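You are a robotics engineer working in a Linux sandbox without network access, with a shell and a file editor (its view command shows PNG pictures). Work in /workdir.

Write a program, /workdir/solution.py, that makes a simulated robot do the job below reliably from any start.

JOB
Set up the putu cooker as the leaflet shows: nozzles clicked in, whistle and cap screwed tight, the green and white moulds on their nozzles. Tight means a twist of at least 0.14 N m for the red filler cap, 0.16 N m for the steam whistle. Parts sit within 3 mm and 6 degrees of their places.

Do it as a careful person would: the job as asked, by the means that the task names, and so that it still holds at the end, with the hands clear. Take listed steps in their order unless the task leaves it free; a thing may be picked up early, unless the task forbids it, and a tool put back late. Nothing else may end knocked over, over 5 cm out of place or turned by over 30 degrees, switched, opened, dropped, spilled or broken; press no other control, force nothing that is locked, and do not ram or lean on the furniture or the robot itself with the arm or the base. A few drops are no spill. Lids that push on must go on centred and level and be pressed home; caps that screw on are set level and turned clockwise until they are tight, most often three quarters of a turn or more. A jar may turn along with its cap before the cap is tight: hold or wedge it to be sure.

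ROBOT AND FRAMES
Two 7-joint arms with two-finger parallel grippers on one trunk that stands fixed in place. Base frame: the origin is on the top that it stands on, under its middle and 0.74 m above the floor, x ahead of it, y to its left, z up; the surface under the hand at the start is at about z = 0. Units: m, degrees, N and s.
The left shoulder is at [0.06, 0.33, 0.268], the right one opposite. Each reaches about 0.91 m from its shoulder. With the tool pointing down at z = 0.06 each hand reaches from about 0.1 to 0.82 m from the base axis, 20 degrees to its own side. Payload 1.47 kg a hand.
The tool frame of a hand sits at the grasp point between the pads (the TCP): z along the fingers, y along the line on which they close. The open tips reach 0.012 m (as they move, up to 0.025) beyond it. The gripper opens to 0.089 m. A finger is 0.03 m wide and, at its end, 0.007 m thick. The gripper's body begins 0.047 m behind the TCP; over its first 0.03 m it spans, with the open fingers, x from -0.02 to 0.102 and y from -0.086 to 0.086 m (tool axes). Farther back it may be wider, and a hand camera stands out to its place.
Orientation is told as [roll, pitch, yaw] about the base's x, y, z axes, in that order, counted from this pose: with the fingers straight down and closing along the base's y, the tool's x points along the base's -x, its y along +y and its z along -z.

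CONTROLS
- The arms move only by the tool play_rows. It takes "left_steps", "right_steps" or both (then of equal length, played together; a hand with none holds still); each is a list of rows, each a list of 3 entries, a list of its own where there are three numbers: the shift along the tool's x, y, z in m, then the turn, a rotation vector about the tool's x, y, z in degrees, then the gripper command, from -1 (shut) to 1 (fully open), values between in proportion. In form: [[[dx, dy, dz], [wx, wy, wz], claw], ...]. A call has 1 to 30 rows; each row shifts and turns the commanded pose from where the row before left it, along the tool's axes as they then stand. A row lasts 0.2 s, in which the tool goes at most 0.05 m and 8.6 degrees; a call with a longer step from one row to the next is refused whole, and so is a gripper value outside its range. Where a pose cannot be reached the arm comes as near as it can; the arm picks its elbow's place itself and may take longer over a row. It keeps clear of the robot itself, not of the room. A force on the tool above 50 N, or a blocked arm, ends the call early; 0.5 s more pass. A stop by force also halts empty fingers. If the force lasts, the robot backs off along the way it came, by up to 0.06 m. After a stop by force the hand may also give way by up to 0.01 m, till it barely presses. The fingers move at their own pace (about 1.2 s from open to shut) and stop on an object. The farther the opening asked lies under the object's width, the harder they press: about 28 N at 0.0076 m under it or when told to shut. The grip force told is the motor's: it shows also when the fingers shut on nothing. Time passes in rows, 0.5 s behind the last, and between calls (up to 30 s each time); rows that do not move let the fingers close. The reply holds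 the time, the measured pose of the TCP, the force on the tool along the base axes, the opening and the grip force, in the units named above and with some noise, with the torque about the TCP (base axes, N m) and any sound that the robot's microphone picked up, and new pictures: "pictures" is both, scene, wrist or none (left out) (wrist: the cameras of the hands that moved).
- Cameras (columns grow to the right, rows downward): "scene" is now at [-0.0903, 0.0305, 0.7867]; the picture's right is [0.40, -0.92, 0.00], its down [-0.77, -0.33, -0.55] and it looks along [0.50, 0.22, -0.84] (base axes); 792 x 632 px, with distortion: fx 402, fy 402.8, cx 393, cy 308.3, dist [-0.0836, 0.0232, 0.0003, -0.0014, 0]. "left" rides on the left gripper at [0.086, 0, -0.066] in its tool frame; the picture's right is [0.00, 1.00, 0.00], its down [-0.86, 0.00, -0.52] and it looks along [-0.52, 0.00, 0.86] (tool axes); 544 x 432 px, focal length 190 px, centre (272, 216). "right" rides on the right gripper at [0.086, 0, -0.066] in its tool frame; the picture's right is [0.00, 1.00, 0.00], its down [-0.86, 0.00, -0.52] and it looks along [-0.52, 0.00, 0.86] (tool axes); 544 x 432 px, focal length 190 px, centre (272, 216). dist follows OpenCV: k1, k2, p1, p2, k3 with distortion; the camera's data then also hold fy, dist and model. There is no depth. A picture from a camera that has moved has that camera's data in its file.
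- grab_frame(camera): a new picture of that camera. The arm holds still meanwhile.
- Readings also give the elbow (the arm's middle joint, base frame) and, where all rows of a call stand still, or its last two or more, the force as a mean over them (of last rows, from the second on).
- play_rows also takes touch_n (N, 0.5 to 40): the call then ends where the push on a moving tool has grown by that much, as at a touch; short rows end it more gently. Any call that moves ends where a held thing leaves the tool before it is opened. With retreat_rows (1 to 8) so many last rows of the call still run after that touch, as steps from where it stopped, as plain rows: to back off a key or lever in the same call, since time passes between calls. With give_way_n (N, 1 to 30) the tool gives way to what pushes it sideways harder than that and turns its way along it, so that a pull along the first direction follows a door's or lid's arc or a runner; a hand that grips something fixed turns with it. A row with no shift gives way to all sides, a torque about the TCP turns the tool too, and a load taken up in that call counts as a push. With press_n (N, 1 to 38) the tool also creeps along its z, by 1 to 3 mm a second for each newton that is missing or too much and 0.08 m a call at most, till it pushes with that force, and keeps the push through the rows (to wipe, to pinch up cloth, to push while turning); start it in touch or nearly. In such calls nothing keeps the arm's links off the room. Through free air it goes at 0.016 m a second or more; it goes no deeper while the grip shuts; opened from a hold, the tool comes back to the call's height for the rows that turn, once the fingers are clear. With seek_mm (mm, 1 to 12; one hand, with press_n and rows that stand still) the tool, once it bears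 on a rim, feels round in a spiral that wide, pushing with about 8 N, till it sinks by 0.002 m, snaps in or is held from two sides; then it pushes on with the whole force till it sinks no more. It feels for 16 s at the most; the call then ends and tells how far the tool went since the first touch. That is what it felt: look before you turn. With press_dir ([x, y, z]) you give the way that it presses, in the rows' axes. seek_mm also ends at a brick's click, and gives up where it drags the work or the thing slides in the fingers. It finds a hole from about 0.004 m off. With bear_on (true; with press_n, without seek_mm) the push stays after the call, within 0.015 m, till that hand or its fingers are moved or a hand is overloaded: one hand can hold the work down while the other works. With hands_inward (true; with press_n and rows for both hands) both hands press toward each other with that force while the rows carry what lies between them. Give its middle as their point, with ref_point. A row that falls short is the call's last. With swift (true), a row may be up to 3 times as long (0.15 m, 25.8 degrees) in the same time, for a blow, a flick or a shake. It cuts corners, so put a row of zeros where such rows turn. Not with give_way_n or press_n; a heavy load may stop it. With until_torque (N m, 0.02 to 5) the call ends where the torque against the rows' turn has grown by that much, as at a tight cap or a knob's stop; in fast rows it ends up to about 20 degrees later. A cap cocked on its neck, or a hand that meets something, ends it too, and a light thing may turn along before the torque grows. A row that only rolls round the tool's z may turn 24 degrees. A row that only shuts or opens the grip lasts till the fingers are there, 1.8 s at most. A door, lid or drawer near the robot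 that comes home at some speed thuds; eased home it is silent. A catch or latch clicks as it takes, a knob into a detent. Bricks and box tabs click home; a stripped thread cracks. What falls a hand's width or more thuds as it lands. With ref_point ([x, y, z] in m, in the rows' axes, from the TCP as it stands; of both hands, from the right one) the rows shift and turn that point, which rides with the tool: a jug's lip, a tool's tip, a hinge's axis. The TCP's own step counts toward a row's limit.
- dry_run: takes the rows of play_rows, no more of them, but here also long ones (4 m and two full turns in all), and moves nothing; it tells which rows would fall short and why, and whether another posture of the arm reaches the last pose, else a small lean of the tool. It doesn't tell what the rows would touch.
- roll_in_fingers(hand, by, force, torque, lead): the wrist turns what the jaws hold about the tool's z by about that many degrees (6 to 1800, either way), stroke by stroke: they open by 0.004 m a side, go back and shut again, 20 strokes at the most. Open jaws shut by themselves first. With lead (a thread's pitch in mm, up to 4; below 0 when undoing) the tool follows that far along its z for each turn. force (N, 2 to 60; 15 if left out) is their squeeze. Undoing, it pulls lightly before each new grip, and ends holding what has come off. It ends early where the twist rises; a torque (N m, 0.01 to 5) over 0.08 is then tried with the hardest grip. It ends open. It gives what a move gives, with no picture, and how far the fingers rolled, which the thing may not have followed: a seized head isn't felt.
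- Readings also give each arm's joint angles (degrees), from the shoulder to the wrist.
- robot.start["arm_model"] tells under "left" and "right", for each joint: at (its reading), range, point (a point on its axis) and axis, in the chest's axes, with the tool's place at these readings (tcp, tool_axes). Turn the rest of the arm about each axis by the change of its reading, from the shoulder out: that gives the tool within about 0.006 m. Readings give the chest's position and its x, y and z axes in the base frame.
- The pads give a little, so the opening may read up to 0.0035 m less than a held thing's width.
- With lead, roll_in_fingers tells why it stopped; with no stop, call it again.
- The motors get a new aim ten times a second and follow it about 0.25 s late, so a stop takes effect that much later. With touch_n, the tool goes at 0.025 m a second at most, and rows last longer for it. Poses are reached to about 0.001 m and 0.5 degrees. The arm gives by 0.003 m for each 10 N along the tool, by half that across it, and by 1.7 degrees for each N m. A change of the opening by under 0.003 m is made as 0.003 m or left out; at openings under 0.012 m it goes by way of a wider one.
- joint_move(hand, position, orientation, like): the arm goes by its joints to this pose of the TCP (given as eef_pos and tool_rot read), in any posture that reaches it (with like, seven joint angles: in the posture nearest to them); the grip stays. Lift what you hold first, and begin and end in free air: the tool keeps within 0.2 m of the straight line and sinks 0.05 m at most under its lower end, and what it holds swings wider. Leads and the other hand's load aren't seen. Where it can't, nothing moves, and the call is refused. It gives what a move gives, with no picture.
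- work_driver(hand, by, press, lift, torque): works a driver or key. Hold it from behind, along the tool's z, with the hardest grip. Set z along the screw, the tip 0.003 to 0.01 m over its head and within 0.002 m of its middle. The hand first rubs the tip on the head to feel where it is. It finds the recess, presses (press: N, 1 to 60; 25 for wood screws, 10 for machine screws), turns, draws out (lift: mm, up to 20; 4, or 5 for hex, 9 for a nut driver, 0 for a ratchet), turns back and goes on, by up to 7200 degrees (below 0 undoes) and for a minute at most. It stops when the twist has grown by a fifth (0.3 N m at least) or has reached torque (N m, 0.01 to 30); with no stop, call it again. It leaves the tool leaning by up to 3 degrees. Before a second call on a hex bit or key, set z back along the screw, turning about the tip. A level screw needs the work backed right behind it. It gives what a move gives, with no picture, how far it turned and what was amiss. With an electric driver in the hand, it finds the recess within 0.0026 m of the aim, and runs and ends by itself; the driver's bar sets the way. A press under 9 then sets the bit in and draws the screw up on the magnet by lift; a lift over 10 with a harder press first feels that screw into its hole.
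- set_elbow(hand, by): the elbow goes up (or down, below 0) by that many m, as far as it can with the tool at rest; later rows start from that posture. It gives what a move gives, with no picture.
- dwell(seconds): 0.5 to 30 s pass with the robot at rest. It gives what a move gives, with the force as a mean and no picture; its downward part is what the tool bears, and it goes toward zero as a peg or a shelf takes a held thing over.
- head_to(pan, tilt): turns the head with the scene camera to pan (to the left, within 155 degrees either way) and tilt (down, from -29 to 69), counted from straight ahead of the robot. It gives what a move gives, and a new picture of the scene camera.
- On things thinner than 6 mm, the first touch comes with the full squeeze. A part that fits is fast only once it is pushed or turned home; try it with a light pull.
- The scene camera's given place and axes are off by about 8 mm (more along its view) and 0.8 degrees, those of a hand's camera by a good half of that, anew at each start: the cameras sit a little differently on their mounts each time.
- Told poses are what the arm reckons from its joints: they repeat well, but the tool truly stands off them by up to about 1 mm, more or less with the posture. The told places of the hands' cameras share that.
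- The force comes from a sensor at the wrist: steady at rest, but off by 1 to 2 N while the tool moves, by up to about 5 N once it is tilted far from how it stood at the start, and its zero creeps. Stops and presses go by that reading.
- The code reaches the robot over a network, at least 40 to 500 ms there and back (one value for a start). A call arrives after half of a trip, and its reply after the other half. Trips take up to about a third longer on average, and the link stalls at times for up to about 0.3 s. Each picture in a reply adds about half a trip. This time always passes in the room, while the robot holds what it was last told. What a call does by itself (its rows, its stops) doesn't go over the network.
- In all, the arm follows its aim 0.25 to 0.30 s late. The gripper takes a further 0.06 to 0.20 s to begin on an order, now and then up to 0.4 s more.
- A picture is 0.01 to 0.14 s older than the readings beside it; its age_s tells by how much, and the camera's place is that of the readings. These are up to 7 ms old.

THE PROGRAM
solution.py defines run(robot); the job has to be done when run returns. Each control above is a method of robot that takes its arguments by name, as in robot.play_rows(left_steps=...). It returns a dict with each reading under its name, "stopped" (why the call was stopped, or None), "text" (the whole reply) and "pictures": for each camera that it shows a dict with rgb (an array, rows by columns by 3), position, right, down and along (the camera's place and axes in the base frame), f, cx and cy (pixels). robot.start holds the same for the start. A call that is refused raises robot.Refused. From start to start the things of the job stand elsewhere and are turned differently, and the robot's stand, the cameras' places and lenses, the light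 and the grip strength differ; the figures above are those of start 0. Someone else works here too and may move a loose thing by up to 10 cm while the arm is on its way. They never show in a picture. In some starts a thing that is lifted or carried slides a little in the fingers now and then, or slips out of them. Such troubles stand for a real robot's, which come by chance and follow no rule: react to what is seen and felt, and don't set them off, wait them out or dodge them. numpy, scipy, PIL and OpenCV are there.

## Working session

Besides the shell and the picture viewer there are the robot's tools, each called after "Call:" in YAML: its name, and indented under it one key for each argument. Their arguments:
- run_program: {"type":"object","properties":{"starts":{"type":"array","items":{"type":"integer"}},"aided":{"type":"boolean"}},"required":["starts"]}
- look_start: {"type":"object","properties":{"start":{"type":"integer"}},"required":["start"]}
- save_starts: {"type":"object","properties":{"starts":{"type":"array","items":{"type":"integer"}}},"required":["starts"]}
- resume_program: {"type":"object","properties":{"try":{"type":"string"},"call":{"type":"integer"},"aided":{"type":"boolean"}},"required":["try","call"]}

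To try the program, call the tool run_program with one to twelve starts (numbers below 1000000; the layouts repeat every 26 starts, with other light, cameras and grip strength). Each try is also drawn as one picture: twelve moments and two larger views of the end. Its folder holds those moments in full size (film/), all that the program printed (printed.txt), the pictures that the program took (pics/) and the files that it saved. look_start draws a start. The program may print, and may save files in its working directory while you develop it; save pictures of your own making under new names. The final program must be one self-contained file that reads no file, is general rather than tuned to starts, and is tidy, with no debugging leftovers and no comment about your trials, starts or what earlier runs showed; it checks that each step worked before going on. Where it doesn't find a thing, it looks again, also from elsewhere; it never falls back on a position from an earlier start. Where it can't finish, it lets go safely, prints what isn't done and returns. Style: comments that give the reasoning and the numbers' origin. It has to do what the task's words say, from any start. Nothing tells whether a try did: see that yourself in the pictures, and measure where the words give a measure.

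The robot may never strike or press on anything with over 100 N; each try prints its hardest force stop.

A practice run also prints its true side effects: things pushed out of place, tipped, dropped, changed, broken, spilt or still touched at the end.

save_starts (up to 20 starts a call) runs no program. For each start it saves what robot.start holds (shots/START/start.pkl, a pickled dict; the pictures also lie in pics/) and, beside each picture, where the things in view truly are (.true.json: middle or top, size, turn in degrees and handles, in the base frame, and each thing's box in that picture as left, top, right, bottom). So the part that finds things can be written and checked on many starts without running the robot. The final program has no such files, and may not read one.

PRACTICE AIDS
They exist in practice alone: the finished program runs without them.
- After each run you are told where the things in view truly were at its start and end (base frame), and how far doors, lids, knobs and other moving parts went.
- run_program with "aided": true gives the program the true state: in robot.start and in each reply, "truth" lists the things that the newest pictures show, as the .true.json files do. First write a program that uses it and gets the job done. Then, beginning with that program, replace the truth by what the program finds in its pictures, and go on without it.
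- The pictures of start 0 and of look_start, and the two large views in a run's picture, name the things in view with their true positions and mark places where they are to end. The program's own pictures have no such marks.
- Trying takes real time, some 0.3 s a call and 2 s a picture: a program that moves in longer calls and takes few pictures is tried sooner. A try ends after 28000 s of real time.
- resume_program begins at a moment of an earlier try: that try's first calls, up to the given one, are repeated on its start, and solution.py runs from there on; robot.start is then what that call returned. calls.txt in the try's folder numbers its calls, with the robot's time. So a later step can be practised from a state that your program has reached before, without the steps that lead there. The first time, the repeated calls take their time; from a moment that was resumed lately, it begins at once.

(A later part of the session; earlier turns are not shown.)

View /workdir/runs/027_start11/film.png

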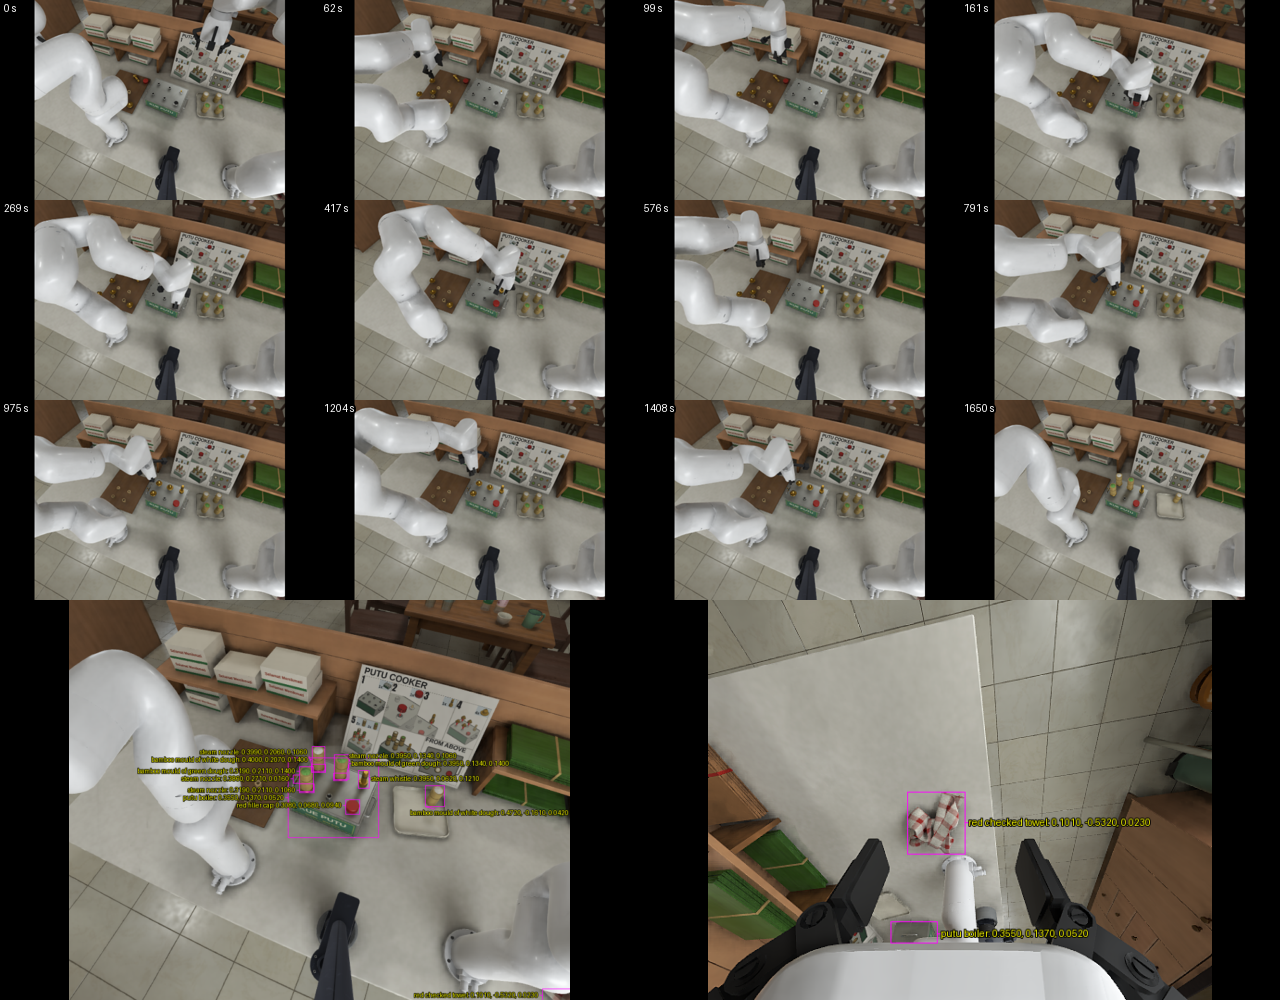

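```bash
cd /workdir && ls && wc -l src/* && cat build.py ed.py dbg.py
```

```text
build.py
col.py
data
dbg.py
dev.py
ed.py
geo1.py
geo2.py
geo3.py
lib0.py
m.png
mont.py
p.py
pics
resume.py
runs
shots
sm.py
solution.py
src
start0
t1.py
t10.py
t11.py
t12.py
t13.py
t14.py
t15.py
t16.py
t17.py
t18.py
t19.py
t2.py
t20.py
t21.py
t22.py
t23.py
t24.py
t25.py
t26.py
t3.py
t4.py
t5.py
t6.py
t7.py
t8.py
t9.py
v
x1.py
x2.py
x3.py
x4.py
  234 src/a_head.py
  364 src/b_vision.py
  160 src/c_boiler.py
  171 src/e_arm.py
  266 src/f_room.py
  170 src/g_survey.py
  233 src/h_plan.py
  418 src/i_job.py
 2016 total
import glob,sys
src=''.join(open(f).read() for f in sorted(glob.glob('/workdir/src/*.py')))
for extra in sys.argv[1:]: src+='\n\n'+open(extra).read()
compile(src,'solution','exec');open('/workdir/solution.py','w').write(src);print(len(src.splitlines()),'lines')
def sub(f,a,b):
    f='/workdir/src/'+f;s=open(f).read();assert s.count(a)==1,(f,s.count(a),a);open(f,'w').write(s.replace(a,b))
def block(f,start,end,new):
    f='/workdir/src/'+f;s=open(f).read();i=s.index(start);j=s.index(end,i) if end else len(s);open(f,'w').write(s[:i]+new+s[j:])
# ---- development only
import time as _t, pickle as _pk, traceback as _tb, io as _io
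np.set_printoptions(precision=4,suppress=True,linewidth=200)
_NAMES={'cap':'red filler cap','whistle':'steam whistle','nozzle':'steam nozzle','mould':'bamboo'}
_T={'truth':None,'n':0,'pics':0}
class _Spy:
    def __init__(s,r): s._r=r
    def __getattr__(s,k):
        v=getattr(s._r,k)
        if k in('start','Refused'): return v
        def f(*a,**kw):
            _T['n']+=1
            try: d=v(*a,**kw)
            except s._r.Refused as e: _T['n']-=1;P('   REFUSED',k,e,np.round(kw.get('like',0)),'from',_T['job'].arm.joints.round());raise
            if k=='grab_frame': _T['pics']+=1
            if 'truth' in d and k=='grab_frame': _T['truth']=d['truth']
            if 'time_s' in d: _T['t']=d['time_s']
            if d.get('heard'): P('   heard',d['heard'],k)
            if d.get('stopped') and 'as much as was asked' not in d['stopped'] and 'torque asked' not in d['stopped']: P('   STOPPED',k,d['stopped'])
            return d
        return f
_LOG=open('log.txt','w')
def P(*a): print(f"[{_T['n']} p{_T['pics']} {_T.get('t',0):.0f}s]",*a,file=_LOG,flush=True)
def _err(p):
    T=[t for t in _T['truth'] or [] if _NAMES[p.kind] in t['name']]
    if not T: return ''
    t=min(T,key=lambda t:np.linalg.norm(p.centre-t['centre']));return f"err{((p.centre-t['centre'])*1e3).round(1)} tilt {p.tilt:.1f}/{t['tilt']}"
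def _berr(b):
    if b is None: return 'None'
    T=[t for t in _T['truth'] or [] if 'boiler' in t['name']]
    return f"B{b.p[:2]} {b.yaw:.2f}"+(f" err{((b.p-T[0]['centre'])[:2]*1e3).round(1)}" if T else '')
def _wrap(cls,name,after):
    o=getattr(cls,name)
    def f(s,*a,**k):
        r=o(s,*a,**k);after(s,r,*a,**k);return r
    setattr(cls,name,f)
def _loose(s): return [(p.name,p.centre.round(3).tolist(),round(p.tilt)) for p in s.room.loose]
_wrap(Job,'survey',lambda s,r:P('survey',_berr(s.room.boiler),'back',round(s.room.back,3),'tray',s.room.tray and s.room.tray.p,len(s.room.loose),_loose(s)))
_wrap(Job,'calibrate',lambda s,r:P('calibrate',s.arm.hand,r,s.arm.mount))
_wrap(Job,'find',lambda s,r,st:P('found',r[0].name,r[0].centre,round(r[0].tilt),_err(r[0])))
_wrap(Job,'pick_up',lambda s,r,st:P(' closed',s.arm.hand,'w',s.arm.width,'pitch',round(s.grip.pitch),'cost',round(s.grip.cost,2),'lean',round(angle_between(-s.taken.pose.R[:,2],UP)),s.taken.joints.round()))
def _r(x): return None if x is None else round(float(x),2)
def _sight(s,r,*a):
    h=s.arm.held;g=s.grip.held
    P(' sight',a,r,'prior',_err(g.moved(s.arm.pose)),'score',_r(_T.get('agree')),'dfoot',((h.foot-g.foot)*1e3).round(1),'dpitch',round(replace(s.grip,held=h).pitch-s.grip.pitch,1),_err(h.moved(s.arm.pose)),_berr(s.room.boiler))
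_wrap(Job,'sight',_sight)
def _line(s,r,t,step=0,**k):
    if k and (s.held or k['touch_n']>10): P('  touch',k['touch_n'],r,'foot',round((s.held or FASTENING['nozzle'].held).moved(s.pose).foot[2],4),s.force)
_wrap(Arm,'line',_line)
_wrap(Job,'put_down',lambda s,r,st:P(' relayed',s.room.loose[-1].centre,round(s.room.loose[-1].tilt)))
_wrap(Job,'inspect',lambda s,r,st:P(' inspect',st.name,round(r,4),'score',_r(_T.get('support')),_err(s.room.fitted[-1].moved(s.room.boiler)),_berr(s.room.boiler)))
_wrap(Job,'search',lambda s,r,w:P(' searched',_loose(s)))
_sup,_fh=support,fit_held
def support(*a):
    r=_sup(*a);_T['support']=r[0];return r
def fit_held(p,v,h,**k):
    r=_fh(p,v,h,**k);_T['agree']=agreement(r,v,h,0);return r
_V=[];_SN=[]
def _pp(p): return None if p is None else (p.kind,p.foot,p.axis,p.dough)
def _po(p): return None if p is None else (p.p,p.R)
def _view(s,r):
    room=_T['job'].room
    _V.append(dict(n=_T['n'],k=_T['pics'],hand=s.hand,pose=_po(s.pose),w=s.width,mount=s.mount,held=_pp(s.held),boiler=_po(room.boiler),board=_po(room.board),back=room.back,
        loose=[_pp(p) for p in room.loose],fitted=[_pp(p) for p in room.fitted],truth=_T['truth'],by=[f.name for f in _tb.extract_stack()[-7:-2] if f.name!='f']))
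_wrap(Arm,'view',_view)
_wrap(Job,'__init__',lambda s,r,robot:_T.update(job=s))
_R=[]
def _roll(s,r,**k):
    _R.append(round(r[0]))
    if s.stopped: P(' rolled',sum(_R),_R[-1],s.pose.p,r[1] or s.stopped);_R.clear()
_wrap(Arm,'roll',_roll)
class _PK(_pk.Pickler):
    def persistent_id(s,o):
        if isinstance(o,type) and globals().get(o.__name__) is o: return o.__name__
        if isinstance(o,_Spy): return 'robot'
        if isinstance(o,Part):
            for i,st in enumerate(STATIONS):
                if o is st: return i
def _dumps(o):
    f=_io.BytesIO();_PK(f).dump(o);return f.getvalue()
def _loads(b,robot):
    class U(_pk.Unpickler):
        def persistent_load(s,k): return STATIONS[k] if isinstance(k,int) else robot if k=='robot' else globals()[k]
    return U(_io.BytesIO(b)).load()
def _guard(name):
    o=getattr(Job,name)
    def g(s,*a):
        if name=='advance': _SN.append((_T['n'],STATIONS.index(a[0]),_dumps(s)))
        try: return o(s,*a)
        except Setback as e: P('SETBACK',*[x.name for x in a],e,'@',[f.name for f in _tb.extract_tb(e.__traceback__) if f.name!='f'][2:]);raise
    setattr(Job,name,g)
for _n in('advance','survey','withdraw','lay_aside'): _guard(_n)
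_run=run
def _resumed(robot):
    import base64
    job=_T['job']=_loads(base64.b64decode(SNAP[2]),robot);_T['n']=SNAP[0]
    for st in STATIONS[SNAP[1]:SNAP[1]+SNAP[3]]: print(st.name,job.install(st))
def run(robot):
    t=_t.process_time()
    try:
        (_resumed if 'SNAP' in globals() else _run)(_Spy(robot))
        for v in _V[-1:]:
            if v['truth']: P('final',[(t['name'][-11:],t['tilt'],t['foot_top_z'][0]) for t in v['truth'] if t['name'].startswith(('steam','red f','bamboo'))])
    finally: _pk.dump(_V,open('views.pkl','wb'));_pk.dump(_SN,open('snaps.pkl','wb'));P('end cpu',round(_t.process_time()-t))
```

```bash
cd /workdir && cat src/i_job*
```

```text
# ---------------------------------------------------------------- the job

LEAD_MM = {"cap": 3., "whistle": 1.4}       # how far each sinks in a turn
TORQUE = .25        # N m: half as much again as the 0.16 that the job asks for
# The push that sets a part on. A nozzle's stem is tight in its socket; the boiler slides at 5 to 10 N sideways.
PUSH = {"cap": 5, "whistle": 5, "nozzle": 15, "mould": 5}
# Where to try a part that meets the rim, in steps of about its play: twice by sight, then beside
# that. The pads fix its place across the jaws, so most of the tries lie along them.
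PECKS = [np.zeros(2)] + sorted(lattice(range(-4, 5), range(-1, 2)), key=lambda step: math.hypot(step[0], 2.2 * step[1]))
PLAY = {"cap": .0012, "whistle": .001, "nozzle": .0015, "mould": .003}


class Job:
    """The state of the work, and its steps."""

    def __init__(self, robot):
        self.arms = [Arm(robot, hand) for hand in ("left", "right")]
        self.room = Room([arm.chain.shoulder for arm in self.arms])
        self.arm = None                 # the arm at work
        self.grip = self.taken = None   # how it holds its part, and the stance in which it took it
        self.lost = None                # a part that has left the fingers, as it was last held
        self.fast = []                  # the stations whose part has been tightened or pressed home
        # The head looks at the middle of the work. Till the shelves are seen, keep to 0.15 beyond that.
        head = robot.start["pictures"]["scene"]
        eye, along = np.array(head["position"]), np.array(head["along"])
        self.middle = self.last_seen = eye - along * eye[2] / along[2]
        self.room.back = self.middle[0] + .15

    def look(self, point, distance, count, slant=22):
        return look(self.room, self.arm, point, distance, count, slant)

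    def use(self, *points):
        """Work with the arm that reaches all of these points best; the other one gets out of its way.

        Up to 0.6 from its shoulder an arm works at ease, and there is no cause to change.
        """
        def stretch(arm):
            return max(.6, *(math.dist(p[:2], arm.chain.shoulder[:2]) for p in points)) - .03 * (arm is self.arm)

        arm = min(self.arms, key=stretch)
        if arm is not self.arm:
            park(self.room, self.arms[arm is self.arms[0]])
            self.arm = arm
        if self.room.boiler and not arm.calibrated:
            self.calibrate()

    # ------------------------------------------------------------ finding things

    def calibrate(self):
        """Calibrate the hand camera on the boiler. False if that can't be seen where it was thought to be."""
        views = self.look(self.room.boiler.p + .1 * UP, .16, 5)
        found = calibrate(views, self.room.boiler, self.room.fitted) if len(views) >= 3 else None
        if found:
            (self.arm.mount, self.room.boiler), self.arm.calibrated = found, True
        return bool(found)

    def overview(self, offsets):
        """Views from 0.45 away of places along the top; each takes in about 0.4 to all sides."""
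        return [view for dy in offsets for view in self.look(self.middle + [0, dy, 0], .45, 2)]

    def find_boiler(self, views=()):
        """Find the boiler wherever it is."""
        before = self.room.boiler
        for offsets in ((), (0,), (.3, -.3)):
            views = [*views, *self.overview(offsets)]
            for self.room.boiler in boiler_guesses(views, self.room.fitted)[:2]:
                if self.calibrate():
                    return
            self.room.boiler = before
        raise Setback("the boiler isn't to be seen")

    def survey(self):
        """Find the boiler, the shelves, the board, the tray and, roughly, the parts."""
        room = self.room
        self.use(self.middle)
        views = self.overview((.22, -.22))
        room.board = find_board(views, self.middle, .45, range(0, 180, 3))
        if room.board:
            room.back = find_back(views, room.board) or room.back
        self.find_boiler(views)
        for view in views:
            view.mount(self.arm.mount)
        notice(room, views, self.middle, np.array([.3, .6]))
        room.tray = find_tray(room.loose)
        if room.board:
            views = self.look(room.board.p, .28, 4)
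            room.board = find_board(views, room.board.p, .02, room.board.yaw + np.arange(-4, 4.1, .5)) or room.board
            notice(room, views, room.board.p, .22)
        return True

    def track(self, views):
        """Bring the boiler's pose up to date from these views, or else seek it. False if it had to be sought."""
        pose = track_boiler(views, self.room.boiler, self.room.fitted, self.arm.held)
        if pose:
            self.room.boiler = pose
        elif not self.calibrate():
            self.find_boiler()
        return bool(pose)

    def search(self, wanted):
        """Look over the top, first where a part was last seen, till the test wanted() holds."""
        room = self.room
        places = lattice([room.back - .14, room.back - .40], room.boiler.p[1] + np.linspace(-.6, .6, 5), [0])
        places = sorted(places, key=lambda place: np.linalg.norm(place - self.last_seen))
        for place in [self.last_seen * [1, 1, 0]] + places:
            self.use(place)
            notice(room, self.look(place + room.ground(place) * UP, .28, 4), place, .2)
            if wanted():
                return
        raise Setback("it isn't to be seen anywhere on the top")

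    def find(self, station):
        """A loose part for the station, just seen from close by; and those views."""
        room = self.room

        def candidates():
            return [part for part in room.loose if part.kind == station.kind and part.dough in (station.dough, "")]

        def trouble(part):
            """First those that are surely right, stand up, and are near the boiler."""
            return (2 * (part.dough != station.dough) + .4 * (part.tilt > 60) + math.dist(part.foot, room.boiler.p)
                    + room.doubt * room.dice.random() / 2)

        if self.lost:
            # Even if there is another one to go on with, this one may lie in the way.
            count, self.last_seen, self.lost = len(candidates()), self.lost.centre, None
            self.search(lambda: len(candidates()) > count)
        for _ in range(4):
            if not candidates():
                self.search(candidates)
            part = min(candidates(), key=trouble)
            self.use(part.foot, station.moved(room.boiler).foot)
            self.last_seen = part.centre
            views = self.look(part.centre, .2 if part.kind == "mould" else .16, 3, 30)
            if len(views) < 2:
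                room.forget(part)
            seen = [other for other in notice(room, views, part.centre, .13) if other.name == station.name]
            nearest = min(seen, key=lambda other: math.dist(other.centre, part.centre), default=None)
            if nearest and math.dist(nearest.centre, part.centre) < .03:
                return nearest, views
        raise Setback("it doesn't stay in sight")

    # ------------------------------------------------------------ taking and putting down

    def pick_up(self, station):
        part, views = self.find(station)
        room, arm = self.room, self.arm
        grip, stance = plan_pick(room, arm, part, station)
        self.come_over(grip, stance)
        # The last look comes as late as can be: someone may have moved the part meanwhile.
        view = arm.view()
        fit, score, _ = refit(room, part, views + [view])
        still_there = agreement(fit, view, room.hidden(view, fit.centre, fit.kind, fit))
        if score < .4 or (still_there is not None and still_there < .4):
            raise Setback("it is no longer where it was")
        pose = aligned(stance.pose, grip.held, fit)
        self.go_in(pose)
        arm.grip(0)
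        if abs(arm.width - grip.width) > .003:
            self.let_go(grip.width, -RUN_UP * pose.R[:, 2])
            raise Setback("the fingers didn't close on it as they should")
        arm.held, arm.heard, self.grip, self.taken = grip.held, "", grip, Stance(pose, arm.joints)
        room.forget(part)
        self.carry(arm.aim.shifted(.05 * UP), .01)

    def come_over(self, grip, stance, spare=SPARE):
        """Bring the open fingers to where they can go straight in."""
        self.arm.grip(grip.width + spare)
        travel(self.room, self.arm, stance.posture(self.arm.chain, -RUN_UP * stance.pose.R[:, 2]))

    def go_in(self, pose):
        """Go to a pose round a part, feeling for anything in the way."""
        arm = self.arm
        start = pose.shifted(-RUN_UP * pose.R[:, 2])
        # The force reads 1 to 2 N off in motion; a stop from that doesn't come twice.
        if not (arm.line(start) and (arm.line(pose, .005, touch_n=3) or arm.line(pose, .002, touch_n=4))):
            arm.line(start)
            raise Setback("the fingers met something")

    def let_go(self, width, way=.06 * UP):
        self.arm.grip(width + SPARE)
        self.arm.held = None
        self.arm.shift(way, .015)

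    def holding(self):
        """Whether the part is still between the fingers. If they hold it by another place, it has to be put down."""
        arm = self.arm
        if arm.held and (abs(arm.width - self.grip.width) > .004 or "left the tool" in (arm.stopped or "")):
            arm.settle()
            if arm.width < .002:
                self.lost, arm.held = arm.held.moved(arm.pose), None
            else:
                self.grip = replace(self.grip, width=arm.width, fits=False)
        return bool(arm.held)

    def carry(self, target, step, **options):
        """Go straight with the part in hand. False if the move was stopped."""
        arrived = self.arm.line(target, step, **options)
        if not self.holding():
            raise Setback("it slipped out of the fingers")
        return arrived

    def deliver(self, station, by_sight=True):
        """Take the part in hand to its station, or put it down where it can be taken better."""
        room, arm = self.room, self.arm
        grip = replace(self.grip, held=arm.held)
        cost, fitting, relay = plan_places(room, arm, [grip], arm.held.moved(arm.pose), station)
        if not np.isfinite(cost[0]):
            return self.put_down(self.taken)
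        if cost[0] < fitting.least[0]:
            return self.put_down(relay.stance(0))
        height = RIM_Z[station.kind] + .03 - REST_Z[station.kind]
        travel(room, arm, fitting.stance(0).posture(arm.chain, height * UP))
        if self.sight() or not by_sight:
            return self.set_on(station)
        self.track(self.look(room.boiler.p + .1 * UP, .2, 2))
        return self.deliver(station, by_sight=False)

    def put_down(self, stance):
        arm = self.arm
        travel(self.room, arm, stance.posture(arm.chain, .04 * UP))
        self.carry(stance.pose.shifted(-.008 * UP), .003, touch_n=3)
        part = arm.held.moved(arm.pose)
        self.let_go(self.grip.width)
        self.room.loose.append(part)

    # ------------------------------------------------------------ fitting

    def sight(self, foot_z=None):
        """Measure the part in the hand and the boiler in one picture, so that the camera's errors cancel.

        One view tells little about the part's height, so that is taken from a touch if there was
        one. False if the boiler's marks don't show where they were.
        """
        arm = self.arm
        view, part = arm.view(), arm.held.moved(arm.pose)
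        hidden = self.room.hidden(view, part.centre, part.kind)
        fit = fit_held(part.at_height(foot_z or part.foot[2]), view, hidden, height_known=bool(foot_z))
        arm.held = fit.moved(arm.pose.inverse())
        return self.confirm_boiler(view)

    def confirm_boiler(self, view):
        """Refine the boiler's pose from a view in which the hand hides much of it. False if it isn't borne out."""
        pose, counts = fit_boiler([view], self.room.boiler, self.room.fitted, self.arm.held)
        near = len(counts) >= 2 and sum(counts) >= 50 and math.dist(pose.p, self.room.boiler.p) < .003
        if near:
            self.room.boiler = pose
        return near

    def foot_z(self):
        return self.arm.held.moved(self.arm.pose).foot[2]

    def set_on(self, station):
        """Lower the part onto its station; where it meets the rim, lift it and try beside."""
        room, arm, kind = self.room, self.arm, station.kind
        rim, rest = RIM_Z[kind], REST_Z[kind]
        for count, peck in enumerate(PECKS):
            part = station.at_height(rest).moved(room.boiler)
            home = aligned(arm.aim, arm.held, part).shifted(level_axes(arm.aim)[:, :2] @ peck * PLAY[kind])
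            if not self.grip.fits or room.clearance(home.p[None], home.R[None], arm.width, without=part)[0] < 0:
                self.carry(arm.aim.shifted(.03 * UP), .01)
                raise Setback("as it now sits in the fingers, the hand has no room")
            self.carry(home.shifted((max(self.foot_z(), rim + .006) - rest) * UP), .003)
            for force, step in ((3, .004), (PUSH[kind], .001)):
                if self.foot_z() > rest + .001:
                    self.carry(home.shifted(-.006 * UP), step, touch_n=force)
            if self.foot_z() < (rim + rest) / 2:
                room.fitted.append(station.at_height(rest))
                return self.let_go(self.grip.width)
            if count == 0:
                self.sight(rim if abs(self.foot_z() - rim) < .003 else None)
            # High enough to come free even if it has slid, and is in after all.
            self.carry(arm.aim.shifted((rim - rest) * UP), .004)
        self.carry(arm.aim.shifted(.03 * UP), .01)
        self.grip = replace(self.grip, fits=False)
        raise Setback("it doesn't go onto its station")

    def inspect(self, station):
        """The height of the part on a station. If it is not there, or stands askew, it counts as loose again."""
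        room = self.room
        believed = next(part for part in room.fitted if part.same(station))
        self.use(station.moved(room.boiler).foot)
        views = self.look(believed.moved(room.boiler).centre, .17, 2, 30)
        if not self.track(views):
            raise Setback("the boiler didn't show where it was")
        part = believed.moved(room.boiler)
        hidden = [room.hidden(view, part.centre, part.kind, part) for view in views]
        fit = fit_part(part, views, hidden, slack=(.002, .002, .02, 0, 0, 0))
        dough = dough_at(fit, views, hidden) if part.kind == "mould" else ""
        room.fitted.remove(believed)
        stands = (support(fit, views, hidden)[0] > .4 and math.dist(fit.foot[:2], part.foot[:2]) < .004
                  and dough in (part.dough, ""))
        if not (stands or station in self.fast):
            self.last_seen = part.centre
            room.loose.append(replace(part, dough=dough))
            raise Setback("it doesn't stand on its station")
        room.fitted.append(station.at_height(fit.foot[2]) if stands else believed)
        if not stands:
            self.fast.remove(station)
            raise Setback("it doesn't show on its station")
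        return fit.foot[2]

    def screw_down(self, station, height):
        """Turn the cap or the whistle clockwise till it is tight, in strokes for which the hand has room.

        Binding can end a stroke too, so a stop counts only if a new grip can't turn it on.
        """
        room, arm, kind, grip = self.room, self.arm, station.kind, FASTENING[station.kind]
        stance = plan_strokes(room, arm, grip, station.at_height(height).moved(room.boiler))
        self.come_over(grip, stance)
        self.confirm_boiler(arm.view())
        start = aligned(stance.pose, grip.held, station.at_height(height).moved(room.boiler))
        self.go_in(start)
        stops = 0
        # The whistle, with the finer thread, takes a little over three turns.
        for _ in range(5 * 360 // STROKE):
            rolled, twisted = arm.roll(by=STROKE, force=30, torque=TORQUE, lead=LEAD_MM[kind])
            stops = twisted * (1 + stops * (rolled < 15))
            if stops == 2 or (arm.stopped and not twisted):
                break
            height = max(height - LEAD_MM[kind] / 1000 * rolled / 360, SEAT_Z[kind])
            arm.line(aligned(start, grip.held, station.at_height(height).moved(room.boiler)))
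        why = arm.stopped
        self.let_go(grip.width, RUN_UP * UP)
        room.fitted[-1] = station.at_height(height)
        if stops < 2:
            raise Setback(f"it didn't get tight ({why})")
        self.fast.append(station)

    def press_home(self, station, height):
        """Press a nozzle harder and harder till it clicks, with the fingertips flat on its flange.

        That also sets it level; between the pads it would follow any side load and end askew.
        """
        room, arm, grip = self.room, self.arm, FASTENING["nozzle"]
        options = Options(room, arm, [grip], [station.moved(room.boiler)], True)
        if not np.isfinite(options.least[0]):
            raise Setback("there is no way to press it")
        self.come_over(grip, options.stance(0), spare=0)
        self.confirm_boiler(arm.view())
        home = aligned(options.stance(0).pose, grip.held, station.moved(room.boiler))
        self.go_in(home.shifted((height + .004 - SEAT_Z["nozzle"]) * UP))
        for force in (20, 30, 39):
            arm.line(home.shifted(-.02 * UP), .001, touch_n=force)
            # Until it clicks it stands 3 mm higher or more; a click that was heard allows for more doubt.
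            proud = grip.held.moved(arm.pose).foot[2] - SEAT_Z["nozzle"]
            clicked = "snap" in arm.heard and proud < .003
            if clicked:
                break
        arm.shift(RUN_UP * UP, .015)
        if not (clicked or abs(proud) < .002):
            raise Setback("it didn't click home")
        room.fitted[-1] = station
        self.fast.append(station)

    def advance(self, station):
        """Take the next step for a station. True once its part is seen to be home."""
        if self.holding():
            self.deliver(station)
        elif not any(part.same(station) for part in self.room.fitted):
            self.pick_up(station)
        else:
            height = self.inspect(station)
            if height < station.foot[2] + .002 and (station in self.fast or station.kind == "mould"):
                self.room.fitted[-1] = station
                return True
            self.fast = [other for other in self.fast if other is not station]
            if station.kind in LEAD_MM:
                self.screw_down(station, height)
            elif station.kind == "nozzle":
                self.press_home(station, height)
            else:
                self.room.loose.append(self.room.fitted.pop().moved(self.room.boiler))
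        return False

    def lay_aside(self):
        """Put down what is still in the hand where it was taken."""
        if self.holding():
            self.put_down(self.taken)
        return True

    def withdraw(self):
        park(self.room, self.arm or self.arms[0])
        return True

    def persist(self, what, step, patience):
        """Repeat a step till it returns True, a little differently after each setback. False if it never does."""
        self.room.doubt = 0
        for _ in range(patience):
            try:
                if step():
                    return True
            except Setback as setback:
                print(f"{what}: {setback}; trying again")
                self.room.doubt = min(self.room.doubt + .3, 1.5)
        return False

    def install(self, station):
        """Work at a station till its part is home. That takes four steps if all goes well."""
        if self.persist(station.name, lambda: self.advance(station), 24):
            return True
        self.persist("laying it aside", self.lay_aside, 3)
        return False


def run(robot):
    job, done = Job(robot), []
    if job.persist("looking round", job.survey, 3):
        for station in STATIONS:
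            # A mould needs its nozzle.
            if station.kind != "mould" or any((other.foot[:2] == station.foot[:2]).all() for other in done):
                done += [station] * job.install(station)
    job.persist("withdrawing", job.withdraw, 3)
    for station in STATIONS:
        if station not in done:
            print(f"not done: the {station.name} at {station.foot[:2]} from the boiler's middle")
```

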